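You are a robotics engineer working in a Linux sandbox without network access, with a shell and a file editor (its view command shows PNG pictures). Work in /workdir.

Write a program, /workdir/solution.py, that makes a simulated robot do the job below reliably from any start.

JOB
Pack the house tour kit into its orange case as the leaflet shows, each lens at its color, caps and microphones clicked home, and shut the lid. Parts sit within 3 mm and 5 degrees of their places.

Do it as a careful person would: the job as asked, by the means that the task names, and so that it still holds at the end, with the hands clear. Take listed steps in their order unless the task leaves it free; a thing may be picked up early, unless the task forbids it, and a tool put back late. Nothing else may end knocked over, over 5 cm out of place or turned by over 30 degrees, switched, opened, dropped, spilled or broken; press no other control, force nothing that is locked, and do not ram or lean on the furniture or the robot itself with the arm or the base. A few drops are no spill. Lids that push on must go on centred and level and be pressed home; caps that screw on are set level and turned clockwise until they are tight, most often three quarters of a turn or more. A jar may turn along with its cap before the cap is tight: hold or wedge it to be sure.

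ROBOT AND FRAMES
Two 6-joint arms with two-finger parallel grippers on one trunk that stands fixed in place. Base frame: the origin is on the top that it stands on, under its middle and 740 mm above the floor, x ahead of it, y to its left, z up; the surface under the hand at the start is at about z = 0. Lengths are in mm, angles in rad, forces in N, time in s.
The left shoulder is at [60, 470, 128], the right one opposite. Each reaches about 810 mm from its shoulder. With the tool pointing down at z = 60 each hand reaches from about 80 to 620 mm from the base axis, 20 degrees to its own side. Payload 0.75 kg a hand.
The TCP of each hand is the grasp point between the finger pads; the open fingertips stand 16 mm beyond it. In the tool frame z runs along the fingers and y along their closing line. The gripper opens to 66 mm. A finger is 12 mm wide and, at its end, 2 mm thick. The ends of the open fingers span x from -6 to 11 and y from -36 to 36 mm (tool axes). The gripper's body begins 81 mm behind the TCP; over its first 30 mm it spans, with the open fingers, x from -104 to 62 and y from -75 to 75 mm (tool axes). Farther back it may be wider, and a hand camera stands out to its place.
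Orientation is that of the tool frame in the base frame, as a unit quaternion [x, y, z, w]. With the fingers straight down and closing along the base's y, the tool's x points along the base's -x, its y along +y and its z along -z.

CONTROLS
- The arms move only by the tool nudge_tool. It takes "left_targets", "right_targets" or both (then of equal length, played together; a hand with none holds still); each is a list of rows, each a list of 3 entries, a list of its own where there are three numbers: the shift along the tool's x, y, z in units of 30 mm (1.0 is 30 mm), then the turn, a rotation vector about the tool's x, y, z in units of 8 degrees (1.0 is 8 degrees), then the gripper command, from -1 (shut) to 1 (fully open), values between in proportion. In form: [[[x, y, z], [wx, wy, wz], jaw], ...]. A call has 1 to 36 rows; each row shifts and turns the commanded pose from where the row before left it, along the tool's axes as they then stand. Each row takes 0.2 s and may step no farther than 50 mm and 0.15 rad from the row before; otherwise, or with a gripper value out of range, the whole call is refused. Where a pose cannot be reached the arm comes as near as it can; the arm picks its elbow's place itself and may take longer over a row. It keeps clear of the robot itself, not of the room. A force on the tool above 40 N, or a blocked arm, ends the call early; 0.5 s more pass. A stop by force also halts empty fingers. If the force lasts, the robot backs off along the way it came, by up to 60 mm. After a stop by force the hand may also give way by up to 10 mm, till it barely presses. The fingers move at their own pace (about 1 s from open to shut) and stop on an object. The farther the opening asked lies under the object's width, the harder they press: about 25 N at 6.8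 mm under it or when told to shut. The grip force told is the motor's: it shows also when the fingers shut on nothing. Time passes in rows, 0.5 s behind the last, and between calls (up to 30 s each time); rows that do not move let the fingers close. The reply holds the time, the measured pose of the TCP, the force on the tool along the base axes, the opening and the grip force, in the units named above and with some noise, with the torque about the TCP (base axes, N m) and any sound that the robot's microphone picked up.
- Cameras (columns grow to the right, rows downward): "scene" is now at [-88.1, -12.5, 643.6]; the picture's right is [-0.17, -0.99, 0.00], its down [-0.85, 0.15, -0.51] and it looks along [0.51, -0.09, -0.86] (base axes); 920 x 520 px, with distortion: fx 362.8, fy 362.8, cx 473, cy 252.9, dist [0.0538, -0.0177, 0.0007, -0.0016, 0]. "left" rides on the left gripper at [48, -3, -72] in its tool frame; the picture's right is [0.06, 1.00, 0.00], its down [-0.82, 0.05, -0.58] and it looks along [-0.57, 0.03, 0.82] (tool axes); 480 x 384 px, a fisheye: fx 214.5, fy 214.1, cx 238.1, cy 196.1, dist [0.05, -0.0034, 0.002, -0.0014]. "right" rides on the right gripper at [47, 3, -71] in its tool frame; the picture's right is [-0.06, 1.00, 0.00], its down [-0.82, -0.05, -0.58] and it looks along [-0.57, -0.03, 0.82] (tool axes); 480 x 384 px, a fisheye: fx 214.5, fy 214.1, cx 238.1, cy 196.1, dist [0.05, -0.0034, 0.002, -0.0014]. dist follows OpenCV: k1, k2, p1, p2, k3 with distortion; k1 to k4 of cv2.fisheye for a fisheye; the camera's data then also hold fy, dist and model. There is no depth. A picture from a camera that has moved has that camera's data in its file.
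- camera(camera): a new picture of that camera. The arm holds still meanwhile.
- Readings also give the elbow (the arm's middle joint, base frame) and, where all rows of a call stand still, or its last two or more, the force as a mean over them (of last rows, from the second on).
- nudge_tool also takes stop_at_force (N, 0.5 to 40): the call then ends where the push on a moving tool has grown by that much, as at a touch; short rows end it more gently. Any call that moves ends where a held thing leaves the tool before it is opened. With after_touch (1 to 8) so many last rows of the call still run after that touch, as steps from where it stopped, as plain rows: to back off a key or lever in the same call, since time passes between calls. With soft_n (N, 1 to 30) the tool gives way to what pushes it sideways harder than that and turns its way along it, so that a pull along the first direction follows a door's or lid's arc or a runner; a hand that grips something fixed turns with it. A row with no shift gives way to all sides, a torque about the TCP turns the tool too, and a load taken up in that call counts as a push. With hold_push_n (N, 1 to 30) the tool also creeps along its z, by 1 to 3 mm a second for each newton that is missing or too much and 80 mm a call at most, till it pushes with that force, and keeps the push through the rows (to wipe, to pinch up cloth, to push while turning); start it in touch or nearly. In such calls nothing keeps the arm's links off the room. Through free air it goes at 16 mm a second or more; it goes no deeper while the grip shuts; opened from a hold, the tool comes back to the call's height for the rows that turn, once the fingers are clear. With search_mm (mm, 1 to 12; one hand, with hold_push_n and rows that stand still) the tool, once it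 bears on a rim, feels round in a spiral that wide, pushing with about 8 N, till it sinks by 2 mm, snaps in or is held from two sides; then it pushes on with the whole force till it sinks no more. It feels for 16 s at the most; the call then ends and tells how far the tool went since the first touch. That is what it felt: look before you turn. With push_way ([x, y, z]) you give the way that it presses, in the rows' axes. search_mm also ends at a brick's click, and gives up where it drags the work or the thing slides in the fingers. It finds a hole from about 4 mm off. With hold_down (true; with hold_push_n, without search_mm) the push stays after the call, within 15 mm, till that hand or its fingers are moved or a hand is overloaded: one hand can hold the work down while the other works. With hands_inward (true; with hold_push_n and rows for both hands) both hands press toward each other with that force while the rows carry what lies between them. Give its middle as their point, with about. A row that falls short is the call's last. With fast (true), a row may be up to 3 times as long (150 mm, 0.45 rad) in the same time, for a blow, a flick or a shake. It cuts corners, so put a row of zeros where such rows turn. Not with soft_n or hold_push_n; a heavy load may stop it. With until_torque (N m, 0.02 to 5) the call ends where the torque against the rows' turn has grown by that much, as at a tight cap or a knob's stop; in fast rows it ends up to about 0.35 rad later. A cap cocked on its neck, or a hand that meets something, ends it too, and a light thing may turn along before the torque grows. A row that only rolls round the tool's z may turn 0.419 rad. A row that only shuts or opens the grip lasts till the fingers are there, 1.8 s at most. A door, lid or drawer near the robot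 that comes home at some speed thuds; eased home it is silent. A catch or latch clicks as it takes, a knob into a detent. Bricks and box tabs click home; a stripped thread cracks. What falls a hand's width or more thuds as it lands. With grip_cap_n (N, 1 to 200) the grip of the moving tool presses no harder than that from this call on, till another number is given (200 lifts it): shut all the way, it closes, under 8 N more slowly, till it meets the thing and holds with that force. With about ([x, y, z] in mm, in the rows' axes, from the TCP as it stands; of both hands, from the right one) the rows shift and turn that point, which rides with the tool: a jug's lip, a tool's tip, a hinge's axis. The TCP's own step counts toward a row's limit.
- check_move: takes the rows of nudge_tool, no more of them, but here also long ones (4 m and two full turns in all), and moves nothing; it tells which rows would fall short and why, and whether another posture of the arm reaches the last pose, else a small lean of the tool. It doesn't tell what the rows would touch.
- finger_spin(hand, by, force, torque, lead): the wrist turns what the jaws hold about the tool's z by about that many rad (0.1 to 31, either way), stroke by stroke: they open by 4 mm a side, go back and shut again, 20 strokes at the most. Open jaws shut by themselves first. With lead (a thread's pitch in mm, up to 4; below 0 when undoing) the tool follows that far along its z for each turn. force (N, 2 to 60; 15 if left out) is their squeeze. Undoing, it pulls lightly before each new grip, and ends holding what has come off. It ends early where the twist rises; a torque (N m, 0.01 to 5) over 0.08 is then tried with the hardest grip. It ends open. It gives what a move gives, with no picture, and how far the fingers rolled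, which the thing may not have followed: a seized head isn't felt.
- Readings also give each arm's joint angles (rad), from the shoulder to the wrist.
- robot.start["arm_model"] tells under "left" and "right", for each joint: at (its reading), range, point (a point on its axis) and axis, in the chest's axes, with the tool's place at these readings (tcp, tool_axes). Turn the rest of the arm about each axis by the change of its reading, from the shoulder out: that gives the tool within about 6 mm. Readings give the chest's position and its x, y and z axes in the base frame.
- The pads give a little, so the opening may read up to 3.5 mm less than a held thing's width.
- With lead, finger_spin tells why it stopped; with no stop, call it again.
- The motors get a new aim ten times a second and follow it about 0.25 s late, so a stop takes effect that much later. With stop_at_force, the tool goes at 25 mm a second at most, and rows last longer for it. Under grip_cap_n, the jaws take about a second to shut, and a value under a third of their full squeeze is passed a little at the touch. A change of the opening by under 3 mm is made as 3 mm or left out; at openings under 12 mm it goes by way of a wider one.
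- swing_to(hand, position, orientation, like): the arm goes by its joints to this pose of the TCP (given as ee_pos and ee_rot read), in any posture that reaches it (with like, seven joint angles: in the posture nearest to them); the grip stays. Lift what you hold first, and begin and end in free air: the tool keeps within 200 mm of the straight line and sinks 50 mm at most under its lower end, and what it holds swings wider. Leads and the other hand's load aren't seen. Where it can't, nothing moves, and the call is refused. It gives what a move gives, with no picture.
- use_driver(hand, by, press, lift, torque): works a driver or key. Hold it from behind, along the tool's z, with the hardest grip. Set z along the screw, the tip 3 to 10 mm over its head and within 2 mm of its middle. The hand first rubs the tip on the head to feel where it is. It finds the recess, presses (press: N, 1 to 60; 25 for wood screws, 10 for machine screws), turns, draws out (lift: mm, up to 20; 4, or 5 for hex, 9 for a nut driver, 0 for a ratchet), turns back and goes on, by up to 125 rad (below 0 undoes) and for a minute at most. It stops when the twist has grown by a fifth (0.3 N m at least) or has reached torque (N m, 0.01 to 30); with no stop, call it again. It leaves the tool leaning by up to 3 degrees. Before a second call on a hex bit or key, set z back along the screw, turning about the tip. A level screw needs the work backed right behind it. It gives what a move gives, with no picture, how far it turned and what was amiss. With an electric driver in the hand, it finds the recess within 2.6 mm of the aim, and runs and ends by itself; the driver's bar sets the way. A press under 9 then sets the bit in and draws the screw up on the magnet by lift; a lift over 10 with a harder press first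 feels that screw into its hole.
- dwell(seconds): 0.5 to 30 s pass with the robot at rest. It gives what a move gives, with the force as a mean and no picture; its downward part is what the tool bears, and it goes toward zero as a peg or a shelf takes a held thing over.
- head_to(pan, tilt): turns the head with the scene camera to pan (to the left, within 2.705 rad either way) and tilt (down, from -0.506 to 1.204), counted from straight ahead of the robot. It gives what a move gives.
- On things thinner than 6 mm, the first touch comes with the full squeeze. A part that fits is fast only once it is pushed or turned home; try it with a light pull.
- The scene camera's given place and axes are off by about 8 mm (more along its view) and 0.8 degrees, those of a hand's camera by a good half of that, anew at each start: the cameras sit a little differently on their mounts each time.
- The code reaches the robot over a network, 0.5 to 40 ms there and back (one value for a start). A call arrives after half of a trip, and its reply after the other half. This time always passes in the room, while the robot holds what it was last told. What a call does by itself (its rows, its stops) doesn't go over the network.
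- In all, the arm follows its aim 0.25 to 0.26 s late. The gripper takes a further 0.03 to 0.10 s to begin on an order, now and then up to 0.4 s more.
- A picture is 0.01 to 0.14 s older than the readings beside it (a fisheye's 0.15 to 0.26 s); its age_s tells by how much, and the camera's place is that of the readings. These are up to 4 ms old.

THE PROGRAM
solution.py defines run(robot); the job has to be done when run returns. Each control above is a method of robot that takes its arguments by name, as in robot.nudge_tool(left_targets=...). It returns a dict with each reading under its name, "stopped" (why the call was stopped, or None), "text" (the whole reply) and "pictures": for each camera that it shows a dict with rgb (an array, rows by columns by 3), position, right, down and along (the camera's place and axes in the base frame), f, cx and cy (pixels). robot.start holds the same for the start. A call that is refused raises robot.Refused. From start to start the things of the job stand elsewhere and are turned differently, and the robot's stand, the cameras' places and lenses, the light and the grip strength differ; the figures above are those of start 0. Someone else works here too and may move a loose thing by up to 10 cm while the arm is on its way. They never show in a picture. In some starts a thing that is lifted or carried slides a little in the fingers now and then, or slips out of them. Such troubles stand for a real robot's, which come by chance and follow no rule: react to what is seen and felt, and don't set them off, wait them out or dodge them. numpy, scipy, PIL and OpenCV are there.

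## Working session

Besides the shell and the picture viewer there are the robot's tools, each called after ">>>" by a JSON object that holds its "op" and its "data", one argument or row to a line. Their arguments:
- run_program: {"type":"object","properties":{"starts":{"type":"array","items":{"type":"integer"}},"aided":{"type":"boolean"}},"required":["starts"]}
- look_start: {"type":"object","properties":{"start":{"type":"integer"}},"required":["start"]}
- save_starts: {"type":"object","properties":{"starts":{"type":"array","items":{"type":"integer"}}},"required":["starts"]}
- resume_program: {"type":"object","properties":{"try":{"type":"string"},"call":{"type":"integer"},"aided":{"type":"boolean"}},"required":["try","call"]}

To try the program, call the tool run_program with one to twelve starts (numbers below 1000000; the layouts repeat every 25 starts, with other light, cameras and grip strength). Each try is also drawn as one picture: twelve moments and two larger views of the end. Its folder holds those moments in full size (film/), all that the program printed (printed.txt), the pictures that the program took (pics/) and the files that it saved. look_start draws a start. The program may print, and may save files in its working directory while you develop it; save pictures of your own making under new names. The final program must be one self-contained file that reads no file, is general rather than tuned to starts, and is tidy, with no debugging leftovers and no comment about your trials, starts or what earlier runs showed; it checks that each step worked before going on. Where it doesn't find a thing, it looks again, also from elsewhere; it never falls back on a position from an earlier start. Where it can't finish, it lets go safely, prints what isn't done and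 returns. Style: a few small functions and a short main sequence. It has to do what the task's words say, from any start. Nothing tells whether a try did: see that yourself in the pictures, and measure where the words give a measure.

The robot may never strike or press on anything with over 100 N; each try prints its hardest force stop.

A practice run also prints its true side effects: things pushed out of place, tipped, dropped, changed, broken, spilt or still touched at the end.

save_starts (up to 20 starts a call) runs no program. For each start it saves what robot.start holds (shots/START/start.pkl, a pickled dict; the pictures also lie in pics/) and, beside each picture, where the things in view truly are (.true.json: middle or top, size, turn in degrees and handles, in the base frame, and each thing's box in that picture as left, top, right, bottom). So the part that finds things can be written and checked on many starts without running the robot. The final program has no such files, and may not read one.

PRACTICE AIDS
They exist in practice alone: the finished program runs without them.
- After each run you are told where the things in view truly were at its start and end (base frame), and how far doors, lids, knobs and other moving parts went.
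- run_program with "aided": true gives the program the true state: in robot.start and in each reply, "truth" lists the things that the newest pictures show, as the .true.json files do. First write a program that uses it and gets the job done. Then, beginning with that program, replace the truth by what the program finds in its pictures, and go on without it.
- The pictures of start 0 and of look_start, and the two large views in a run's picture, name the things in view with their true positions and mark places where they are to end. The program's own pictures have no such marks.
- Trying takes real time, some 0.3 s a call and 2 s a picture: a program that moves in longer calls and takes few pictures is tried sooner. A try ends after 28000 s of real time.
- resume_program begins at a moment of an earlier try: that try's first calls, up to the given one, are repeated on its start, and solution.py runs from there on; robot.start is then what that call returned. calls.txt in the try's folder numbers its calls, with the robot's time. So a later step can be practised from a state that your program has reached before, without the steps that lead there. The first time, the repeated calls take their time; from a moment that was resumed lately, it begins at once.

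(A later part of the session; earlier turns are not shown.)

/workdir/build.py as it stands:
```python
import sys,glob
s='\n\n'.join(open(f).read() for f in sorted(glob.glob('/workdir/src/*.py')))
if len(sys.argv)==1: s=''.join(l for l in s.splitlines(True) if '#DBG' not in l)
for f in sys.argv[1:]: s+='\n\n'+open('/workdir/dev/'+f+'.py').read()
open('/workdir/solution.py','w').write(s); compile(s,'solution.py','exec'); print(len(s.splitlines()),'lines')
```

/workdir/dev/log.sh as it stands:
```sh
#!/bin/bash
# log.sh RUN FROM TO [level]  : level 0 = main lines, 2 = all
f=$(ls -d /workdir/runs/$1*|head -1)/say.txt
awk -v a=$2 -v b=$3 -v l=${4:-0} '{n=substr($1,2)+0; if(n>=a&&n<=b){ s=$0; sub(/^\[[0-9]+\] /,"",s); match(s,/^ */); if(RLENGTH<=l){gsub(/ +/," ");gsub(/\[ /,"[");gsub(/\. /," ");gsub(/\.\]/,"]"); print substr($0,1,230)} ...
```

View /workdir/v/a.png

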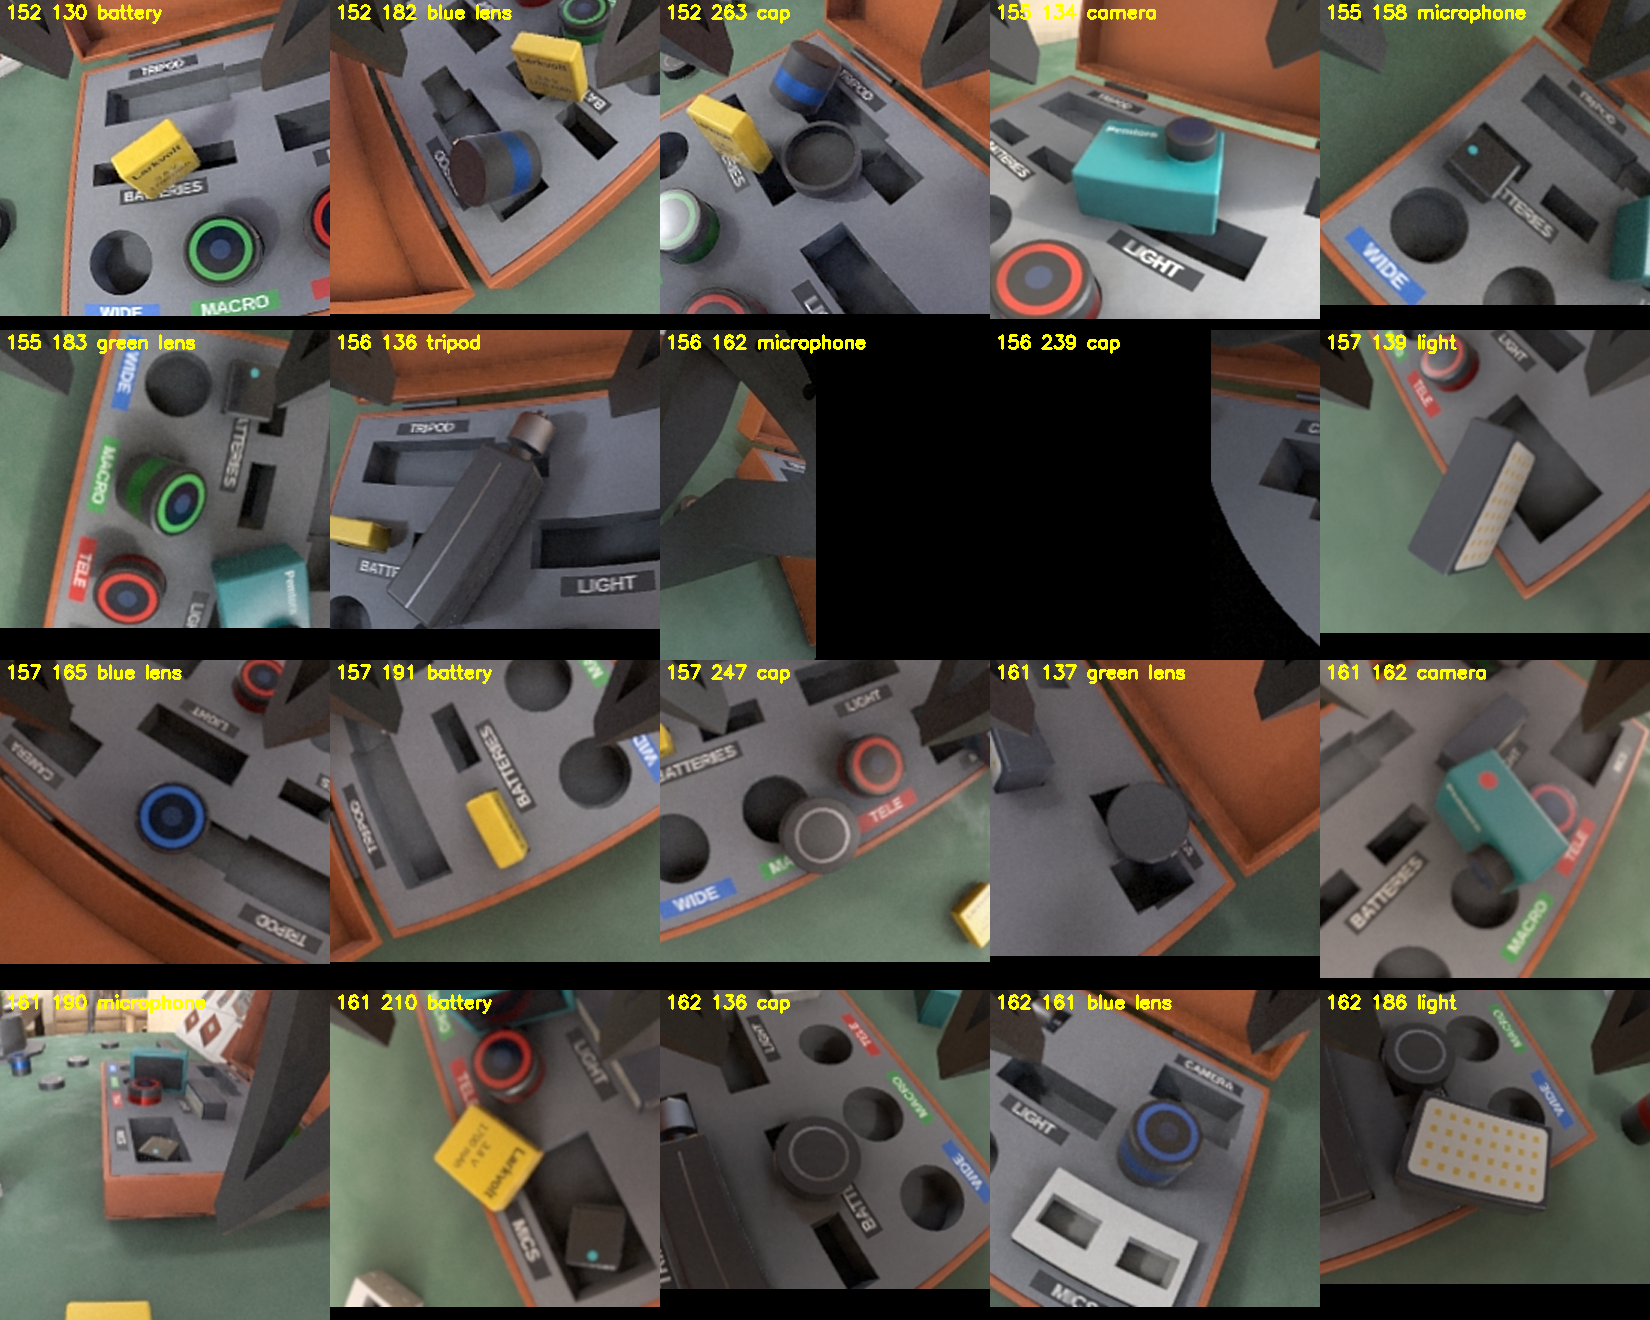

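```bash
cd /workdir && python3 build.py hooks && wc -l solution.py
```

```text
2088 lines
2088 solution.py
```

>>> {"op": "run_program", "data": {
  "starts": [200,201,203,204,205,208,209,210,214,215,217,219],
  "aided": true
}}

```text
start 200: the program ran to its end; ended at 1179 s after 753 calls; force stops 0; side effects: none; picture: runs/028_start200/film.png
truly, at the start (base frame, mm): orange kit case middle [257.0, -64.0, 18.0], turned -89.0 degrees; blue lens middle [77.0, 221.0, 17.0], turned -167.0 degrees; green lens middle [131.0, 344.0, 15.0], turned 86.0 degrees; red lens middle [224.0, 192.0, 21.0], turned -6.0 degrees; microphone charger middle [244.0, -308.0, 13.0], turned 169.0 degrees; camera battery middle [337.0, -239.0, 20.0], turned -170.0 degrees; camera battery middle [414.0, -237.0, 20.0], turned -173.0 degrees; video light middle [351.0, -333.0, 21.0], turned -143.0 degrees; tour camera middle [255.0, -518.0, 21.0], turned -170.0 degrees; folded tripod middle [366.0, 188.0, 14.0], turned -90.0 degrees; lens cap middle [254.0, 128.0, 6.0], turned -163.0 degrees; lens cap middle [289.0, 243.0, 6.0], turned -128.0 degrees; lens cap middle [351.0, 307.0, 6.0], turned -1.0 degrees; clip microphone middle [58.0, -293.0, 7.0], turned -52.0 degrees; clip microphone middle [93.0, -351.0, 7.0], turned -8.0 degrees; kit case lid middle [395.0, -61.0, 122.0], turned to 105.0 degrees (shut 0.0, open 105.0)
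truly, at the end (base frame, mm): orange kit case middle [257.0, -64.0, 18.0], turned -89.0 degrees; blue lens middle [207.0, 39.0, 35.0], turned 164.0 degrees; microphone charger middle [211.0, -150.0, 33.0], turned -89.0 degrees; camera battery middle [259.0, -9.0, 31.0], turned -88.0 degrees; video light middle [266.0, -85.0, 31.0], turned -89.0 degrees; tour camera middle [307.0, -158.0, 31.0], turned -89.0 degrees; folded tripod middle [307.0, -2.0, 34.0], turned -89.0 degrees; lens cap middle [209.0, -71.0, 50.0], turned -58.0 degrees; lens cap middle [208.0, -16.0, 50.0], turned -68.0 degrees; lens cap middle [207.0, 39.0, 50.0], turned -91.0 degrees; leaflet middle [496.0, 306.0, 133.0], turned -90.0 degrees
truly, parts that move: kit case lid turns from 0 (shut) to 105 (open) degrees: 105 at the start, -0 to 105 on the way, -0 at the end
753 calls 1179 s 1982 real 116 cpu

start 201: the program ran to its end; ended at 1007 s after 662 calls; force stops 0; side effects: none; picture: runs/028_start201/film.png
truly, at the start (base frame, mm): orange kit case middle [339.0, -28.0, 18.0], turned -88.0 degrees; blue lens middle [259.0, 257.0, 17.0], turned -23.0 degrees; green lens middle [120.0, 277.0, 15.0], turned -126.0 degrees; red lens middle [204.0, 196.0, 21.0], turned -124.0 degrees; camera battery middle [432.0, -335.0, 20.0], turned -36.0 degrees; camera battery middle [261.0, -230.0, 20.0], turned -41.0 degrees; video light middle [522.0, -258.0, 21.0], turned -52.0 degrees; tour camera middle [343.0, -227.0, 21.0], turned -121.0 degrees; folded tripod middle [434.0, 268.0, 14.0], turned -97.0 degrees; lens cap middle [184.0, 78.0, 6.0], turned -132.0 degrees; lens cap middle [364.0, 183.0, 6.0], turned -145.0 degrees; lens cap middle [218.0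, 376.0, 6.0], turned 8.0 degrees; clip microphone middle [168.0, -224.0, 7.0], turned 158.0 degrees; clip microphone middle [165.0, -313.0, 7.0], turned -146.0 degrees; kit case lid middle [478.0, -24.0, 122.0], turned to 105.0 degrees (shut 0.0, open 105.0); leaflet middle [581.0, 297.0, 133.0], turned -88.0 degrees
truly, at the end (base frame, mm): orange kit case middle [337.0, 37.0, 18.0], turned -71.0 degrees; blue lens middle [258.0, 120.0, 35.0], turned -17.0 degrees; red lens middle [293.0, 15.0, 31.0], turned -105.0 degrees; microphone charger middle [319.0, -59.0, 33.0], turned 109.0 degrees; camera battery middle [307.0, 137.0, 31.0], turned 109.0 degrees; camera battery middle [323.0, 89.0, 31.0], turned 109.0 degrees; video light middle [351.0, 18.0, 31.0], turned -70.0 degrees; tour camera middle [412.0, -38.0, 31.0], turned -71.0 degrees; folded tripod middle [367.0, 110.0, 34.0], turned -71.0 degrees; lens cap middle [275.0, 68.0, 50.0], turned 157.0 degrees; lens cap middle [293.0, 15.0, 50.0], turned -172.0 degrees; lens cap middle [258.0, 120.0, 50.0], turned 44.0 degrees; clip microphone middle [325.0, -77.0, 46.0], turned 109.0 degrees; clip microphone middle [312.0, -41.0, 46.0], turned 109.0 degrees; leaflet middle [581.0, 297.0, 133.0], turned -88.0 degrees
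truly, parts that move: kit case lid turns from 0 (shut) to 105 (open) degrees: 105 at the start, -0 to 105 on the way, -0 at the end
662 calls 1007 s 1643 real 92 cpu

start 203: the program ran to its end; ended at 1244 s after 760 calls; force stops 0; side effects: none; picture: runs/028_start203/film.png
truly, at the start (base frame, mm): orange kit case middle [393.0, 11.0, 18.0], turned -10.0 degrees; blue lens middle [237.0, 244.0, 17.0], turned -138.0 degrees; green lens middle [385.0, 347.0, 15.0], turned 39.0 degrees; red lens middle [163.0, 105.0, 21.0], turned -164.0 degrees; microphone charger middle [358.0, -254.0, 13.0], turned 87.0 degrees; camera battery middle [100.0, -151.0, 20.0], turned 134.0 degrees; camera battery middle [194.0, -135.0, 20.0], turned -136.0 degrees; video light middle [552.0, -162.0, 21.0], turned 142.0 degrees; tour camera middle [400.0, -398.0, 21.0], turned 28.0 degrees; folded tripod middle [424.0, 220.0, 14.0], turned -59.0 degrees; lens cap middle [282.0, 172.0, 6.0], turned -90.0 degrees; lens cap middle [343.0, 218.0, 6.0], turned -101.0 degrees; lens cap middle [207.0, 357.0, 6.0], turned 11.0 degrees; clip microphone middle [184.0, -203.0, 7.0], turned -10.0 degrees; clip microphone middle [132.0, -230.0, 7.0], turned -31.0 degrees; kit case lid middle [417.0, 148.0, 122.0], turned to 105.0 degrees (shut 0.0, open 105.0)
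truly, at the end (base frame, mm): orange kit case middle [434.0, -61.0, 18.0], turned -37.0 degrees; blue lens middle [321.0, -35.0, 35.0], turned -142.0 degrees; microphone charger middle [472.0, -151.0, 33.0], turned -37.0 degrees; camera battery middle [392.0, -24.0, 31.0], turned -37.0 degrees; camera battery middle [352.0, 6.0, 31.0], turned 143.0 degrees; video light middle [456.0, -68.0, 31.0], turned -38.0 degrees; tour camera middle [538.0, -80.0, 31.0], turned -37.0 degrees; folded tripod middle [417.0, 17.0, 34.0], turned -37.0 degrees; lens cap middle [365.0, -69.0, 50.0], turned -80.0 degrees; lens cap middle [409.0, -102.0, 50.0], turned -112.0 degrees; lens cap middle [321.0, -35.0, 50.0], turned -68.0 degrees; leaflet middle [603.0, 368.0, 133.0], turned -92.0 degrees
truly, parts that move: kit case lid turns from 0 (shut) to 105 (open) degrees: 105 at the start, -0 to 105 on the way, -0 at the end
Setback: the cap is not where it was seen.
Setback: the case is not where it was seen.
760 calls 1244 s 2214 real 233 cpu

start 204: the program ran to its end; ended at 1406 s after 878 calls; force stops 0; side effects: none; picture: runs/028_start204/film.png
truly, at the start (base frame, mm): orange kit case middle [206.0, 29.0, 18.0], turned -80.0 degrees; blue lens middle [163.0, 222.0, 17.0], turned -100.0 degrees; green lens middle [205.0, 414.0, 15.0], turned -97.0 degrees; red lens middle [20.0, 106.0, 21.0], turned -176.0 degrees; microphone charger middle [284.0, -369.0, 13.0], turned 14.0 degrees; camera battery middle [201.0, -304.0, 20.0], turned -144.0 degrees; camera battery middle [171.0, -191.0, 20.0], turned 47.0 degrees; video light middle [505.0, -188.0, 21.0], turned -147.0 degrees; tour camera middle [382.0, -106.0, 21.0], turned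 -74.0 degrees; folded tripod middle [373.0, 395.0, 14.0], turned 88.0 degrees; lens cap middle [396.0, 151.0, 6.0], turned 58.0 degrees; lens cap middle [231.0, 328.0, 6.0], turned 16.0 degrees; lens cap middle [274.0, 471.0, 6.0], turned 44.0 degrees; clip microphone middle [379.0, -240.0, 7.0], turned 10.0 degrees; clip microphone middle [74.0, -339.0, 7.0], turned 5.0 degrees; leaflet middle [547.0, 396.0, 133.0], turned -91.0 degrees
truly, at the end (base frame, mm): orange kit case middle [294.0, 67.0, 18.0], turned -45.0 degrees; leaflet middle [547.0, 396.0, 133.0], turned -91.0 degrees
truly, parts that move: kit case lid turns from 0 (shut) to 105 (open) degrees: 105 at the start, -0 to 105 on the way, -0 at the end
Setback: the grip missed the case.
Setback: the grip missed the case.
Setback: the green lens is not where it was seen.
Setback: the left arm was stopped: stopped in row 8 (left hand): the held thing left the tool; the commanded pose is now the measured one.
Setback: the right arm was stopped: stopped in row 6 (right hand): the held thing left the tool; the commanded pose is now the measured one.
878 calls 1406 s 2371 real 216 cpu

start 205: the program ran to its end; ended at 1059 s after 685 calls; force stops 0; side effects: none; picture: runs/028_start205/film.png
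truly, at the start (base frame, mm): orange kit case middle [351.0, 3.0, 18.0], turned -159.0 degrees; blue lens middle [283.0, 183.0, 17.0], turned 1.0 degrees; green lens middle [126.0, 291.0, 15.0], turned 110.0 degrees; red lens middle [207.0, 232.0, 21.0], turned -15.0 degrees; microphone charger middle [288.0, -245.0, 13.0], turned 24.0 degrees; camera battery middle [509.0, -352.0, 20.0], turned -121.0 degrees; video light middle [233.0, -461.0, 21.0], turned -178.0 degrees; tour camera middle [380.0, -443.0, 21.0], turned -25.0 degrees; folded tripod middle [421.0, 236.0, 14.0], turned -113.0 degrees; lens cap middle [340.0, 204.0, 6.0], turned -91.0 degrees; lens cap middle [289.0, 290.0, 6.0], turned -59.0 degrees; lens cap middle [364.0, 345.0, 6.0], turned -119.0 degrees; clip microphone middle [285.0, -380.0, 7.0], turned -151.0 degrees; clip microphone middle [133.0, -333.0, 7.0], turned 11.0 degrees; kit case lid middle [401.0, -127.0, 122.0], turned to 105.0 degrees (shut 0.0, open 105.0); leaflet middle [603.0, 369.0, 133.0], turned -87.0 degrees
truly, at the end (base frame, mm): orange kit case middle [350.0, 7.0, 18.0], turned -159.0 degrees; leaflet middle [603.0, 369.0, 133.0], turned -87.0 degrees
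truly, parts that move: kit case lid turns from 0 (shut) to 105 (open) degrees: 105 at the start, 0 to 105 on the way, -0 at the end
685 calls 1059 s 1670 real 88 cpu

start 208: the program ran to its end; ended at 1333 s after 861 calls; force stops 0; side effects: none; picture: runs/028_start208/film.png
truly, at the start (base frame, mm): orange kit case middle [336.0, -91.0, 18.0], turned -98.0 degrees; blue lens middle [102.0, 131.0, 17.0], turned -156.0 degrees; green lens middle [141.0, 283.0, 15.0], turned 11.0 degrees; red lens middle [270.0, 102.0, 21.0], turned 57.0 degrees; microphone charger middle [112.0, -138.0, 13.0], turned -42.0 degrees; camera battery middle [116.0, -280.0, 20.0], turned 159.0 degrees; video light middle [391.0, -465.0, 21.0], turned -80.0 degrees; tour camera middle [537.0, -410.0, 21.0], turned 173.0 degrees; folded tripod middle [414.0, 183.0, 14.0], turned 1.0 degrees; lens cap middle [348.0, 122.0, 6.0], turned 15.0 degrees; lens cap middle [206.0, 197.0, 6.0], turned -169.0 degrees; lens cap middle [313.0, 299.0, 6.0], turned 162.0 degrees; clip microphone middle [355.0, -330.0, 7.0], turned 16.0 degrees; clip microphone middle [175.0, -366.0, 7.0], turned 56.0 degrees; kit case lid middle [473.0, -110.0, 122.0], turned to 105.0 degrees (shut 0.0, open 105.0); leaflet middle [585.0, 256.0, 133.0], turned -90.0 degrees
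truly, at the end (base frame, mm): orange kit case middle [264.0, -107.0, 18.0], turned -77.0 degrees; microphone charger middle [236.0, -200.0, 33.0], turned 103.0 degrees; camera battery middle [245.0, -3.0, 31.0], turned 103.0 degrees; camera battery middle [255.0, -52.0, 31.0], turned 103.0 degrees; video light middle [276.0, -126.0, 31.0], turned -76.0 degrees; tour camera middle [332.0, -189.0, 31.0], turned -77.0 degrees; folded tripod middle [302.0, -37.0, 34.0], turned -77.0 degrees; lens cap middle [206.0, -70.0, 50.0], turned -32.0 degrees; lens cap middle [194.0, -16.0, 50.0], turned -104.0 degrees; lens cap middle [218.0, -123.0, 50.0], turned -95.0 degrees; clip microphone middle [231.0, -182.0, 46.0], turned 103.0 degrees; clip microphone middle [240.0, -219.0, 46.0], turned 103.0 degrees; leaflet middle [585.0, 256.0, 133.0], turned -90.0 degrees
truly, parts that move: kit case lid turns from 0 (shut) to 105 (open) degrees: 105 at the start, -0 to 105 on the way, -0 at the end
Setback: the cap is not where it was seen.
Setback: the microphone does not go in.
861 calls 1333 s 2128 real 103 cpu

start 209: the program ran to its end; ended at 1640 s after 979 calls; force stops 0; side effects: none; picture: runs/028_start209/film.png
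truly, at the start (base frame, mm): orange kit case middle [306.0, -45.0, 18.0], turned -83.0 degrees; blue lens middle [183.0, 218.0, 17.0], turned -2.0 degrees; green lens middle [132.0, 175.0, 15.0], turned -5.0 degrees; red lens middle [101.0, 87.0, 21.0], turned -71.0 degrees; microphone charger middle [304.0, -287.0, 13.0], turned -39.0 degrees; camera battery middle [526.0, -423.0, 20.0], turned 166.0 degrees; camera battery middle [132.0, -105.0, 20.0], turned 63.0 degrees; video light middle [376.0, -382.0, 21.0], turned -25.0 degrees; folded tripod middle [54.0, 291.0, 14.0], turned -176.0 degrees; lens cap middle [343.0, 166.0, 6.0], turned 115.0 degrees; lens cap middle [272.0, 177.0, 6.0], turned 84.0 degrees; lens cap middle [277.0, 355.0, 6.0], turned -91.0 degrees; clip microphone middle [207.0, -359.0, 7.0], turned -145.0 degrees; clip microphone middle [271.0, -521.0, 7.0], turned 8.0 degrees; leaflet middle [547.0, 290.0, 133.0], turned -94.0 degrees
truly, at the end (base frame, mm): orange kit case middle [287.0, 9.0, 18.0], turned -91.0 degrees; blue lens middle [241.0, 115.0, 35.0], turned -3.0 degrees; green lens middle [240.0, 60.0, 37.0], turned -55.0 degrees; red lens middle [239.0, 5.0, 31.0], turned -86.0 degrees; microphone charger middle [238.0, -74.0, 33.0], turned 89.0 degrees; camera battery middle [665.0, -82.0, 7.0], turned 43.0 degrees; camera battery middle [292.0, 114.0, 31.0], turned 89.0 degrees; video light middle [295.0, -13.0, 31.0], turned -90.0 degrees; tour camera middle [333.0, -87.0, 31.0], turned -91.0 degrees; folded tripod middle [340.0, 69.0, 34.0], turned -91.0 degrees; lens cap middle [240.0, 60.0, 50.0], turned 128.0 degrees; lens cap middle [239.0, 5.0, 50.0], turned 22.0 degrees; lens cap middle [241.0, 115.0,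 50.0], turned -123.0 degrees; clip microphone middle [238.0, -55.0, 46.0], turned 89.0 degrees; clip microphone middle [238.0, -93.0, 46.0], turned 89.0 degrees; leaflet middle [547.0, 290.0, 133.0], turned -94.0 degrees
truly, parts that move: kit case lid turns from 0 (shut) to 105 (open) degrees: 105 at the start, -0 to 105 on the way, -0 at the end
Setback: the right arm was stopped: stopped in row 11 (right hand): the held thing left the tool; the commanded pose is now the measured one.
Setback: no hand can get at the battery.
Setback: no hand can get at the battery.
Setback: no hand can get at the battery.
Setback: no hand can get at the battery.
Setback: no hand can get at the battery.
Setback: no hand can get at the battery.
Setback: no hand can get at the battery.
FAILED battery no hand can get at the battery
Setback: the right arm was stopped: stopped in row 8 (right hand): the held thing left the tool; the commanded pose is now the measured one.
979 calls 1640 s 2591 real 206 cpu

start 210: the program ran to its end; ended at 1195 s after 768 calls; force stops 0; side effects: none; picture: runs/028_start210/film.png
truly, at the start (base frame, mm): orange kit case middle [341.0, -35.0, 18.0], turned -79.0 degrees; blue lens middle [80.0, 191.0, 17.0], turned 120.0 degrees; green lens middle [228.0, 276.0, 15.0], turned -112.0 degrees; red lens middle [211.0, 204.0, 21.0], turned 75.0 degrees; microphone charger middle [443.0, -284.0, 13.0], turned -86.0 degrees; camera battery middle [93.0, -264.0, 20.0], turned 125.0 degrees; camera battery middle [249.0, -255.0, 20.0], turned 1.0 degrees; video light middle [334.0, -299.0, 21.0], turned -118.0 degrees; folded tripod middle [407.0, 216.0, 14.0], turned -72.0 degrees; lens cap middle [288.0, 180.0,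 6.0], turned 155.0 degrees; lens cap middle [324.0, 271.0, 6.0], turned -87.0 degrees; lens cap middle [251.0, 395.0, 6.0], turned -25.0 degrees; clip microphone middle [107.0, -352.0, 7.0], turned 162.0 degrees; clip microphone middle [187.0, -425.0, 7.0], turned 44.0 degrees; kit case lid middle [477.0, -9.0, 122.0], turned to 105.0 degrees (shut 0.0, open 105.0); leaflet middle [599.0, 348.0, 133.0], turned -89.0 degrees
truly, at the end (base frame, mm): orange kit case middle [263.0, -27.0, 18.0], turned -40.0 degrees; blue lens middle [152.0, 3.0, 35.0], turned 104.0 degrees; microphone charger middle [296.0, -119.0, 33.0], turned -40.0 degrees; camera battery middle [185.0, 43.0, 31.0], turned -40.0 degrees; video light middle [285.0, -36.0, 31.0], turned -40.0 degrees; tour camera middle [366.0, -52.0, 31.0], turned -41.0 degrees; folded tripod middle [251.0, 52.0, 34.0], turned -40.0 degrees; lens cap middle [194.0, -33.0, 50.0], turned 131.0 degrees; lens cap middle [236.0, -68.0, 50.0], turned -21.0 degrees; lens cap middle [152.0, 3.0, 50.0], turned 26.0 degrees; leaflet middle [599.0, 348.0, 133.0], turned -89.0 degrees
truly, parts that move: kit case lid turns from 0 (shut) to 105 (open) degrees: 105 at the start, -0 to 105 on the way, -0 at the end
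Setback: the blue lens is not where it was seen.
768 calls 1195 s 1931 real 136 cpu

start 214: the program ran to its end; ended at 1079 s after 685 calls; force stops 0; side effects: none; picture: runs/028_start214/film.png
truly, at the start (base frame, mm): orange kit case middle [324.0, -15.0, 18.0], turned -99.0 degrees; blue lens middle [175.0, 286.0, 17.0], turned 108.0 degrees; green lens middle [255.0, 307.0, 15.0], turned 162.0 degrees; red lens middle [276.0, 187.0, 21.0], turned 116.0 degrees; microphone charger middle [430.0, -341.0, 13.0], turned 171.0 degrees; camera battery middle [140.0, -31.0, 20.0], turned -53.0 degrees; camera battery middle [349.0, -418.0, 20.0], turned -171.0 degrees; tour camera middle [265.0, -311.0, 21.0], turned -25.0 degrees; folded tripod middle [248.0, 430.0, 14.0], turned 16.0 degrees; lens cap middle [393.0, 196.0, 6.0], turned -66.0 degrees; lens cap middle [325.0, 263.0, 6.0], turned -12.0 degrees; lens cap middle [348.0, 393.0, 6.0], turned -122.0 degrees; clip microphone middle [118.0, -213.0, 7.0], turned 142.0 degrees; clip microphone middle [182.0, -428.0, 7.0], turned -6.0 degrees; kit case lid middle [461.0, -36.0, 122.0], turned to 105.0 degrees (shut 0.0, open 105.0); leaflet middle [565.0, 271.0, 133.0], turned -94.0 degrees
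truly, at the end (base frame, mm): orange kit case middle [324.0, -15.0, 18.0], turned -99.0 degrees; blue lens middle [293.0, 96.0, 35.0], turned 114.0 degrees; microphone charger middle [264.0, -90.0, 33.0], turned -99.0 degrees; camera battery middle [345.0, 89.0, 31.0], turned -99.0 degrees; camera battery middle [337.0, 40.0, 31.0], turned -99.0 degrees; video light middle [328.0, -37.0, 31.0], turned -99.0 degrees; tour camera middle [356.0, -115.0, 31.0], turned -99.0 degrees; folded tripod middle [385.0, 36.0, 34.0], turned -99.0 degrees; lens cap middle [284.0, 42.0, 50.0], turned -105.0 degrees; lens cap middle [276.0, -13.0, 50.0], turned -37.0 degrees; lens cap middle [293.0, 96.0, 50.0], turned -162.0 degrees; clip microphone middle [260.0, -109.0, 46.0], turned 81.0 degrees; leaflet middle [565.0, 271.0, 133.0], turned -94.0 degrees
truly, parts that move: kit case lid turns from 0 (shut) to 105 (open) degrees: 105 at the start, -0 to 105 on the way, -0 at the end
Setback: the tripod is not where it was seen.
685 calls 1079 s 1700 real 107 cpu

start 215: the program ran to its end; ended at 1048 s after 650 calls; force stops 0; side effects: none; picture: runs/028_start215/film.png
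truly, at the start (base frame, mm): orange kit case middle [360.0, 3.0, 18.0], turned -87.0 degrees; blue lens middle [228.0, 226.0, 17.0], turned -61.0 degrees; green lens middle [211.0, 394.0, 15.0], turned -61.0 degrees; red lens middle [98.0, 187.0, 21.0], turned -107.0 degrees; microphone charger middle [273.0, -447.0, 13.0], turned -177.0 degrees; camera battery middle [524.0, -235.0, 20.0], turned -47.0 degrees; video light middle [330.0, -217.0, 21.0], turned 44.0 degrees; tour camera middle [356.0, -317.0, 21.0], turned 49.0 degrees; folded tripod middle [434.0, 352.0, 14.0], turned 11.0 degrees; lens cap middle [422.0, 193.0, 6.0], turned -114.0 degrees; lens cap middle [329.0, 287.0, 6.0], turned 167.0 degrees; lens cap middle [339.0, 477.0, 6.0], turned 7.0 degrees; clip microphone middle [208.0, -227.0, 7.0], turned 31.0 degrees; clip microphone middle [177.0, -161.0, 7.0], turned 175.0 degrees; kit case lid middle [498.0, 10.0, 122.0], turned to 105.0 degrees (shut 0.0, open 105.0); leaflet middle [613.0, 338.0, 133.0], turned -89.0 degrees
truly, at the end (base frame, mm): orange kit case middle [338.0, -5.0, 18.0], turned -79.0 degrees; camera battery middle [321.0, 99.0, 31.0], turned -79.0 degrees; camera battery middle [331.0, 50.0, 31.0], turned -79.0 degrees; video light middle [350.0, -26.0, 31.0], turned -79.0 degrees; tour camera middle [402.0, -89.0, 31.0], turned -79.0 degrees; folded tripod middle [377.0, 64.0, 34.0], turned -79.0 degrees; lens cap middle [292.0, -20.0, 50.0], turned -118.0 degrees; lens cap middle [281.0, 35.0, 50.0], turned 133.0 degrees; lens cap middle [270.0, 88.0, 50.0], turned -55.0 degrees; clip microphone middle [311.0, -117.0, 46.0], turned -79.0 degrees; clip microphone middle [304.0, -79.0, 46.0], turned 101.0 degrees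; leaflet middle [613.0, 338.0, 133.0], turned -89.0 degrees
truly, parts that move: kit case lid turns from 0 (shut) to 105 (open) degrees: 105 at the start, -0 to 105 on the way, -0 at the end
650 calls 1048 s 1864 real 229 cpu

start 217: the program ran to its end; ended at 1029 s after 665 calls; force stops 0; side effects: none; picture: runs/028_start217/film.png
truly, at the start (base frame, mm): orange kit case middle [346.0, -48.0, 18.0], turned -80.0 degrees; blue lens middle [252.0, 250.0, 17.0], turned 86.0 degrees; green lens middle [235.0, 399.0, 15.0], turned 37.0 degrees; red lens middle [188.0, 107.0, 21.0], turned 41.0 degrees; microphone charger middle [83.0, -135.0, 13.0], turned -36.0 degrees; camera battery middle [169.0, -217.0, 20.0], turned -163.0 degrees; video light middle [354.0, -368.0, 21.0], turned -169.0 degrees; tour camera middle [360.0, -296.0, 21.0], turned 97.0 degrees; folded tripod middle [420.0, 267.0, 14.0], turned 74.0 degrees; lens cap middle [321.0, 156.0, 6.0], turned -39.0 degrees; lens cap middle [324.0, 231.0, 6.0], turned 160.0 degrees; lens cap middle [395.0, 386.0, 6.0], turned -8.0 degrees; clip microphone middle [204.0, -268.0, 7.0], turned -178.0 degrees; clip microphone middle [272.0, -324.0, 7.0], turned 136.0 degrees; kit case lid middle [483.0, -25.0, 122.0], turned to 105.0 degrees (shut 0.0, open 105.0); leaflet middle [579.0, 346.0, 133.0], turned -89.0 degrees
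truly, at the end (base frame, mm): orange kit case middle [355.0, -30.0, 18.0], turned -73.0 degrees; microphone charger middle [333.0, -124.0, 33.0], turned 107.0 degrees; clip microphone middle [328.0, -106.0, 46.0], turned 106.0 degrees; leaflet middle [579.0, 346.0, 133.0], turned -89.0 degrees
truly, parts that move: kit case lid turns from 0 (shut) to 105 (open) degrees: 105 at the start, -0 to 105 on the way, -0 at the end
665 calls 1029 s 1650 real 87 cpu

start 219: the program ran to its end; ended at 1250 s after 777 calls; force stops 0; side effects: none; picture: runs/028_start219/film.png
truly, at the start (base frame, mm): orange kit case middle [227.0, 94.0, 18.0], turned -4.0 degrees; blue lens middle [115.0, 285.0, 17.0], turned -68.0 degrees; green lens middle [197.0, 274.0, 15.0], turned 144.0 degrees; red lens middle [24.0, 159.0, 21.0], turned 148.0 degrees; microphone charger middle [209.0, -423.0, 13.0], turned -57.0 degrees; camera battery middle [86.0, -330.0, 20.0], turned 10.0 degrees; camera battery middle [241.0, -39.0, 20.0], turned -33.0 degrees; video light middle [150.0, -195.0, 21.0], turned 155.0 degrees; tour camera middle [265.0, -170.0, 21.0], turned -110.0 degrees; folded tripod middle [349.0, 383.0, 14.0], turned 84.0 degrees; lens cap middle [265.0, 247.0, 6.0], turned -54.0 degrees; lens cap middle [346.0, 271.0, 6.0], turned 124.0 degrees; lens cap middle [261.0, 404.0, 6.0], turned -71.0 degrees; clip microphone middle [57.0, -238.0, 7.0], turned 172.0 degrees; clip microphone middle [340.0, -184.0, 7.0], turned 45.0 degrees; kit case lid middle [236.0, 232.0, 122.0], turned to 105.0 degrees (shut 0.0, open 105.0)
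truly, at the end (base frame, mm): orange kit case middle [269.0, 41.0, 18.0], turned 14.0 degrees; leaflet middle [537.0, 343.0, 133.0], turned -90.0 degrees
truly, parts that move: kit case lid turns from 0 (shut) to 105 (open) degrees: 105 at the start, -0 to 105 on the way, -0 at the end
Setback: the left arm was stopped: stopped in row 7 (left hand): the held thing left the tool; the commanded pose is now the measured one.
777 calls 1250 s 2106 real 165 cpu
```

```bash
cd /workdir; cat dev/seg.sh; for d in runs/028*; do echo "${d: -3} miss=$(grep -c MISSED $d/say.txt) moves=$(grep -c MOVE $d/say.txt) fetch=$(grep -c FETCH $d/say.txt) slide=$(grep -c SLIDE $d/say.txt) pressed=$(grep -c PRESSED $d/say.txt) search=$(grep -c ' search' $d/say.txt) sits=$(grep SITS $d/say.txt | awk '{print $3}' | sort -n | head -2 | tr '\n' ' ') tilt=$(grep SITS $d/say.txt | awk '{print $NF}' | sort -n | tail -1) $(grep lowest $d/say.txt | cut -d' ' -f2-)"; done; dev/seg.sh 028_start204 "missed the case" 1 8 22 1 | cut -c1-170
```

```text
#!/bin/bash
# seg.sh RUN pattern nth before after level
n=$(grep "$2" /workdir/runs/$1*/say.txt | sed -n "${3:-1}p" | sed 's/^[^[]*\[\([0-9]*\)\].*/\1/'); /workdir/dev/log.sh $1 $((n-${4:-30})) $((n+${5:-0})) ${6:-0}
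200 miss=10 moves=19 fetch=1 slide=0 pressed=0 search=0 sits=0.62 0.73  tilt=0 lowest 3 8.46 right
201 miss=0 moves=17 fetch=1 slide=1 pressed=0 search=0 sits=0.72 0.75  tilt=0 lowest 3 7.88 left
203 miss=0 moves=20 fetch=0 slide=2 pressed=0 search=1 sits=0.66 0.68  tilt=0 lowest 3 9.14 right
204 miss=9 moves=21 fetch=1 slide=4 pressed=1 search=0 sits=0.48 0.59  tilt=0 lowest 3 4.73 left
205 miss=4 moves=18 fetch=0 slide=0 pressed=0 search=1 sits=0.67 0.73  tilt=0 lowest 3 9.12 left
208 miss=12 moves=20 fetch=0 slide=1 pressed=0 search=1 sits=0.68 0.73  tilt=0 lowest 3 6.93 right
209 miss=11 moves=21 fetch=0 slide=2 pressed=0 search=31 sits=0.62 0.7  tilt=0 lowest 3 8.7 left
210 miss=9 moves=19 fetch=0 slide=1 pressed=0 search=2 sits=0.6 0.68  tilt=0 lowest 3 7.67 right
214 miss=3 moves=18 fetch=0 slide=0 pressed=0 search=5 sits=0.69 0.69  tilt=0 lowest 3 8.96 right
215 miss=1 moves=16 fetch=0 slide=2 pressed=0 search=0 sits=0.59 0.67  tilt=0 lowest 3 9.24 right
217 miss=4 moves=16 fetch=0 slide=1 pressed=0 search=0 sits=0.56 0.66  tilt=0 lowest 3 8.21 right
219 miss=4 moves=20 fetch=0 slide=1 pressed=0 search=2 sits=0.66 0.67  tilt=90 lowest 3 5.15 left
[90] PRINT Setback: the grip missed the case.
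[94] survey 0.93 [2.7 1.5 0 0 0 1.3]
[94] stock 12 [('green lens', 0.7, 'E 4 2 0 y0')]
[94] SLIDE [-25 0 0 0 0 14.9] right 28.0
[109] PRINT Setback: the grip missed the case.
```

```bash
cd /workdir && for r in 204 219 209; do echo == $r; grep -n -B6 -A12 "left the tool" runs/028_start$r/say.txt | grep -v "home\|sink\|  case" | cut -d- -f2- | cut -c1-190; done
```

```text
== 204
[372] grip 34.0 32.4 [-0.4  0.1 -0.3  0.  -0.5  0.4]
309:[373] PRINT Setback: the left arm was stopped: stopped in row 8 (left hand): the held thing left the tool; the commanded pose is now the measured one.
[378] survey 0.88 [-0.5 -0.3  0.5 -0.1 -0.1  0. ]
[378] stock 7 [('green lens', 0.74, 'E 4 1 0 y0')]
[381] stock 7 [('green lens', 0.88, 'E 2 -0 -1 y0')]
[381] inspected green lens 0.88 E 2 -0 -1 y0
[381] MOVE green lens left 30.0 via 0 633.2
[384] examine 0.8 0.9 E 2 -0 -1 y0
-
[577] examine 0.87 0.6 E -3 -0 1 y-0
[583] grip 38.0 37.5 [-0.7 -0.4  0.6 -0.1 -0.3 -0.4]
503:[584] PRINT Setback: the right arm was stopped: stopped in row 6 (right hand): the held thing left the tool; the commanded pose is now the measured one.
[589] survey 0.89 [-0.5 -0.2 -0.4 -0.1 -0.   0. ]
[589] stock 2 [('charger', 0.96, 'E 1 -1 0 y0')]
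[592] stock 2 [('charger', 0.92, 'E -2 0 1 y-0')]
[592] inspected charger 0.92 E -2 0 1 y-0
[592] MOVE charger right 38.0 packs 15 951.0
[595] examine 0.83 1.1 E -2 0 2 y-0
[601] grip 38.0 37.5 [-0.6  0.6  0.4 -0.3 -0.3 -0.1]
== 219
[54] grip 27.6 27.2 [ 0.9  0.6  0.7 -0.2  0.1  0.2]
32:[55] PRINT Setback: the left arm was stopped: stopped in row 7 (left hand): the held thing left the tool; the commanded pose is now the measured one.
[60] survey 0.91 [-0.1 -0.   0.   0.   0.  -0. ]
[60] stock 12 []
[61] survey 0.91 [-0.1 -0.   0.   0.   0.  -0. ]
[61] stock 12 []
[64] search [360. 330.  12.] True
[64] stock 12 [('tripod', 0.74, 'E -10 -1 -0 y-105 TILT')]
[67] stock 12 [('tripod', 0.71, 'E -9 1 -0 y-105 TILT')]
[67] inspected tripod 0.71 E -9 1 -0 y-105 TILT
[67] MOVE tripod left 27.6 packs 15 164.5
[71] examine 0.86 1.6 E -8 1 0 y-105 TILT
== 209
[319] grip 13.0 12.0 [ 0.2 -1.2  0.1  0.1  0.   0.4]
265:[321] HEARD heard: thud | stopped in row 11 (right hand): the held thing left the tool; the commanded pose is now the measured one
266:[321] PRINT Setback: the right arm was stopped: stopped in row 11 (right hand): the held thing left the tool; the commanded pose is now the measured one.
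[326] survey 0.89 [-1.8 -0.2  0.9  0.1  0.4 -0. ]
[326] stock 8 [('green lens', 0.75, 'E 11 -7 0 y0')]
[327] survey 0.89 [-1.8 -0.2  0.9  0.1  0.4 -0. ]
[327] stock 8 [('green lens', 0.75, 'E 11 -7 0 y0')]
[330] search [ 420. -120.   12.] True
[330] stock 8 [('green lens', 0.75, 'E 11 -7 0 y0'), ('battery', 0.65, 'E -2 -12 -0 y79')]
[333] stock 8 [('battery', 0.79, 'E 0 -18 -1 y-2'), ('green lens', 0.75, 'E 11 -7 0 y0')]
[333] inspected battery 0.79 E 0 -18 -1 y-2
[333] PRINT Setback: no hand can get at the battery.
[337] survey 0.89 [-1.8 -0.2  0.9  0.1  0.4 -0. ]
[337] stock 9 [('green lens', 0.75, 'E 11 -7 0 y0')]
[337] PRINT Setback: no hand can get at the battery.
-
[730] grip 23.8 23.6 [-0.4 -0.  -1.1  0.1  0.1  0.1]
609:[732] PRINT Setback: the right arm was stopped: stopped in row 8 (right hand): the held thing left the tool; the commanded pose is now the measured one.
[737] survey 0.9 [-0.9  0.   0.9  0.2  0.1 -0.2]
[737] stock 2 [('microphone', 0.79, 'E 2 -7 -0 y-28 TILT')]
[740] stock 2 [('microphone', 0.89, 'E -1 -7 -0 y-3')]
[740] inspected microphone 0.89 E -1 -7 -0 y-3
[740] MOVE microphone right 23.8 via 30 1257.8
[743] examine 0.86 2.3 E -1 -5 0 y-2
[750] grip 23.8 23.0 [ 0.3  0.7  0.2 -0.2 -0.3  0.1]
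```

```bash
cd /workdir && for r in 200 208 209 210; do echo == $r; grep -E "MOVE|MISSED|OFFER|BOTTOM" runs/028_start$r/say.txt | awk '/MOVE/{m=$0; shown=0} /OFFER/{o=$0} /MISSED/{if(!shown){print m; shown=1}; print o} /BOTTOM/{if(shown)print o, "-> in"}' | sed 's/  */ /g; s/OFFER //' | cut -c1-130; done
```

```text
== 200
[44] MOVE tripod left 27.6 packs 0 136.8
[61] (0, 0) [-0.4 0.3 3.9 -0.2 0.3 -0.1] T 3.5 0.0 z21.0 yaw 0 tilt 0
[71] (0, 0) [-0. 0.4 4.8 0.1 -0.2 0.1] T 3.5 -1.0 z21.0 yaw 0 tilt 1
[78] (1.2, 0) [ 1.4 -0.1 4.8 -0. -0.1 0.1] T 4.5 -1.0 z21.0 yaw 0 tilt 1
[89] (-1.2, 0) [-1. -0.3 4. 0.1 -0.2 0.1] T 2.5 -0.9 z19.0 yaw 0 tilt 2
[101] (0, 1.2) [-0.5 1.5 4.9 0. 0.1 0.1] T 3.5 0.0 z20.0 yaw 0 tilt 2
[113] (0, -1.2) [-0.5 -0.9 4.5 -0.1 0.1 0. ] T 2.5 -1.9 z19.0 yaw 0 tilt 2
[122] (2.4, 0) [ 2.3 0.3 5.5 -0. 0. 0. ] T 6.5 -0.0 z20.0 yaw 0 tilt 3
[130] (-2.4, 0) [-2.3 0.2 7.1 0.2 -0.3 -0.1] T 1.5 -0.9 z21.0 yaw 0 tilt 4 -> in
[680] MOVE microphone right 13.8 packs 0 1072.0
[697] (0, 0) [ 0.1 -0.3 4.3 -0. -0. 0.1] T -0.3 0.2 z19.0 yaw 0 tilt 1
[705] (0, 0) [-0.2 -0.2 5. 0.1 0.1 0.1] T -0.3 0.2 z20.0 yaw 0 tilt 0
[714] (1.2, 0) [-1.5 0.3 5.2 0. -0. -0.1] T -1.3 1.2 z20.0 yaw 0 tilt 0
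[722] (-1.2, 0) [1.2 0.4 5. 0. 0.1 0.3] T 0.7 1.2 z19.0 yaw 0 tilt 0 -> in
== 208
[135] MOVE light right 22.0 packs 0 266.6
[155] (0, 0) [ 0.6 0.5 4.5 -0. 0.2 -0.2] T 1.1 0.3 z32.0 yaw 0 tilt 1
[170] (0, 0) [-0.8 -0.7 6. 0. 0.2 -0.1] T 1.2 -0.7 z33.0 yaw 0 tilt 3
[179] (1.2, 0) [-0.9 0.3 5.3 -0.1 0.1 -0.1] T 1.1 0.3 z32.0 yaw 0 tilt 4 -> in
[629] MOVE microphone right 13.8 packs 0 994.4
[649] (0, 0) [ 0.2 -0.5 5.2 -0.1 -0.1 0.1] T 1.3 -0.5 z20.0 yaw 0 tilt 0
[657] (0, 0) [-0.3 0.1 6. -0.1 -0. -0.1] T 0.4 -0.3 z21.0 yaw 0 tilt 0
[669] (1.2, 0) [-1.5 0.6 5.1 -0.1 0. -0. ] T -0.6 -0.1 z20.0 yaw 0 tilt 0
[678] (-1.2, 0) [ 1.7 0.1 4.9 -0.2 -0.1 0. ] T 2.5 0.2 z20.0 yaw 0 tilt 0
[686] (0, 1.2) [ 0.1 -0.7 3.6 -0.1 -0. -0.1] T 0.1 -1.3 z18.0 yaw 0 tilt 0
[693] (0, -1.2) [-0.2 0.8 5.2 -0.4 -0.4 0.2] T -0.4 0.9 z20.0 yaw 0 tilt 1
[703] (2.4, 0) [-2. -0.4 4.3 -0.1 -0.2 0.2] T -1.8 -0.8 z19.0 yaw 0 tilt 0
[715] (-2.4, 0) [ 2.8 0.1 4.2 -0.2 -0.1 -0.1] T 3.5 0.0 z19.0 yaw 0 tilt 0
[738] MOVE microphone right 13.8 packs 0 1146.2
[754] (0, 0) [ 0.3 0.3 5.9 0.1 0.1 -0.3] T 0.4 -0.3 z21.0 yaw 0 tilt 0
[764] (0, 0) [ 0.2 -0.4 5.6 -0. 0.1 -0.1] T 0.1 -1.3 z21.0 yaw 0 tilt 0 -> in
[801] MOVE microphone right 13.8 packs 0 1236.6
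[820] (0, 0) [-0.2 -0.3 4.6 0. -0.1 0.2] T 0.2 -0.6 z19.0 yaw 0 tilt 0
[830] (0, 0) [-0.2 0.5 4.7 0. -0.2 0.3] T -0.7 -0.4 z19.0 yaw 0 tilt 0 -> in
== 209
[62] MOVE tripod left 27.6 packs 0 161.8
[80] (0, 0) [ 0.2 -0.4 4.4 -0.1 0.1 -0. ] T 3.5 -0.4 z21.0 yaw 0 tilt 0
[90] (0, 0) [ 0.4 -0.2 5.6 -0. 0.1 -0.1] T 3.5 -0.4 z21.0 yaw 0 tilt 3
[100] (1.2, 0) [ 1.1 0.1 6.5 0.2 -0.2 0. ] T 3.6 0.6 z21.0 yaw 0 tilt 4
[111] (-1.2, 0) [-1.2 0.2 6.3 0.1 -0. -0.2] T 1.5 -0.2 z20.0 yaw 0 tilt 5 -> in
[760] MOVE microphone right 23.8 packs 15 1291.1
[779] (0, 0) [ 0.1 0.5 5. 0.1 -0.2 -0. ] T 0.7 0.9 z19.0 yaw -1 tilt 0
[791] (0, 0) [-0.2 -0.4 4.8 0. 0. 0.1] T -0.1 -0.2 z19.0 yaw -1 tilt 1 -> in
[854] MOVE microphone right 13.8 packs 30 1441.5
[874] (0, 0) [-0.1 0.3 5.5 -0.1 -0.1 0. ] T -1.6 -0.2 z19.0 yaw 0 tilt 1
[885] (0, 0) [-0.2 -0.3 5.4 0.1 -0.1 0.3] T -1.6 -0.2 z19.0 yaw 0 tilt 1
[896] (1.2, 0) [-1.6 -0.3 4.2 0. -0.1 -0. ] T -3.7 0.7 z17.0 yaw 0 tilt 1
[906] (-1.2, 0) [ 1.4 -0.3 3.8 0. -0.3 -0.1] T -0.6 -0.2 z17.0 yaw 0 tilt 1
[919] (0, 1.2) [-0.1 -1.3 5.6 -0.1 0.1 0.2] T -2.6 -1.2 z18.0 yaw 0 tilt 1
[928] (0, -1.2) [-0. 1.5 3.7 -0.2 -0.2 0.2] T -2.7 1.8 z17.0 yaw 0 tilt 1
[939] (2.4, 0) [-2.4 0.5 5.4 0.1 0. -0. ] T -4.7 0.7 z18.0 yaw 0 tilt 1
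[947] (-2.4, 0) [ 2.2 0. 2.8 -0. -0.4 -0.2] T -0.7 0.8 z16.0 yaw 0 tilt 1 -> in
== 210
[366] MOVE red lens left 34.0 packs 15 622.6
[382] (0, 0) [0.4 0.2 3.9 0.1 0. 0.3] T 0.7 -0.8 z31.0 yaw 0 tilt 0
[391] (0, 0) [ 0.2 -0.1 5.4 0. -0.1 -0.1] T -0.1 -1.4 z33.0 yaw 0 tilt 0
[402] (1.2, 0) [-0. 1.3 4.2 0.1 -0. -0. ] T 1.4 -0.1 z32.0 yaw 0 tilt 0
[412] (-1.2, 0) [-0.5 -1. 4.3 -0.1 0. 0. ] T -0.1 -1.4 z32.0 yaw 0 tilt 0
[426] (0, 1.2) [-1.2 -0. 4.5 -0.1 -0.1 0. ] T -1.5 -1.3 z32.0 yaw 0 tilt 0 -> in
[600] MOVE microphone right 13.8 packs 0 950.1
[616] (0, 0) [-0. 0.2 5.1 -0.1 0.1 0.1] T 1.0 0.2 z21.0 yaw -1 tilt 0
[624] (0, 0) [-0.1 -0.2 6.1 -0.2 -0. -0.3] T 0.2 -0.4 z23.0 yaw -1 tilt 0
[632] (1.2, 0) [-0.9 -0.3 4.4 0.2 -0. 0.1] T 0.2 -0.4 z21.0 yaw -1 tilt 0 -> in
[690] MOVE microphone right 13.8 packs 0 1081.9
[706] (0, 0) [-0.4 -0.1 5.9 -0. 0.1 0.1] T -1.3 -0.7 z21.0 yaw 1 tilt 0
[715] (0, 0) [ 0. 0.3 5.3 0.1 -0. -0. ] T -1.3 -0.7 z21.0 yaw 0 tilt 0
[724] (1.2, 0) [-1.1 -0.1 5.4 -0.1 0. 0.1] T -2.7 -0.6 z21.0 yaw 0 tilt 0
[736] (-1.2, 0) [ 1.2 -0.1 5.1 0.1 -0. 0.1] T -0.5 -0.0 z20.0 yaw 0 tilt 0 -> in
```

```bash
cd /workdir && dev/log.sh 028_start204 60 135 2 | sed 's/  */ /g' | cut -c1-150 | head -70
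```

```text
[66] IN [1.1 0.5 -17.4 0.1 -0.4 0.3] T 1.8 0.4 z0.0 yaw 0 tilt 0
[66] BOTTOM -1.3 False T 1.8 0.4 z0.0 yaw 0 tilt 0
[69] SITS 0.83 [-1.2 0.4 -0 ] T 1.8 0.4 z0.0 yaw 0 tilt 0
[73] stock 11 [('camera', 0.86, 'E 1 -1 -0 y-0'), ('green lens', 0.71, 'E 3 2 0 y0')]
[73] inspected camera 0.86 E 1 -1 -0 y-0
[73] SLIDE [-25 0 -0 -0 -0 14.9] right 28.0
[76] case 0 0.82 [0.7 0.1 0.7]
[76] case 9 0.82 [0.7 0.1 0.7]
[90] PRINT Setback: the grip missed the case.
[94] survey 0.93 [2.7 1.5 0 0 0 1.3]
[94] stock 12 [('green lens', 0.7, 'E 4 2 0 y0')]
[94] SLIDE [-25 0 0 0 0 14.9] right 28.0
[97] case 0 0.88 [2.3 -2 0.4]
[97] case 9 0.88 [2.3 -2 0.4]
[109] PRINT Setback: the grip missed the case.
[113] survey 0.93 [6 1.5 0 0 0 1.8]
[113] stock 12 [('green lens', 0.7, 'E 4 2 0 y0')]
[113] SLIDE [-0 25 0 0 0 29.8] left 28.0
[116] case 0 0.68 [2.2 -2 0.7]
[116] case 9 0.9 [2.8 -5.6 0.3]
[125] slide [-3.4 -0.4 -0.6] 27.3 [0.1 0.8 -4.4]
[126] slide [-6.8 0.1 -0.7] 27.3 [-4.7 7.5 3.8]
[127] slide [-7.5 -1.1 -0.6] 27.5 [-3.3 8.7 5 ]
[128] slide [4.8 0.9 0.7] 27.3 [0.6 -1.3 -4.2]
[129] slide [1.6 1.3 -0.3] 27.5 [-2.3 6.2 2 ]
[130] slide [-1.4 0 -0.3] 27.8 [-2.8 9.8 3.1]
[131] slide [-3.3 -0.7 -0.3] 28.6 [-4 8.2 3.1]
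[132] slide [-3.9 -2.1 -0.4] 28.9 [-2.8 4.5 1.7]
[133] slide [-4.4 -2.6 -0.2] 29.4 [-5.1 5.8 5.7]
[134] slide [3.7 0 0.2] 28.9 [-1.5 0.3 -4.5]
[135] slide [4.1 0.3 0.2] 28.9 [-0.1 -0.6 -5.3]
```

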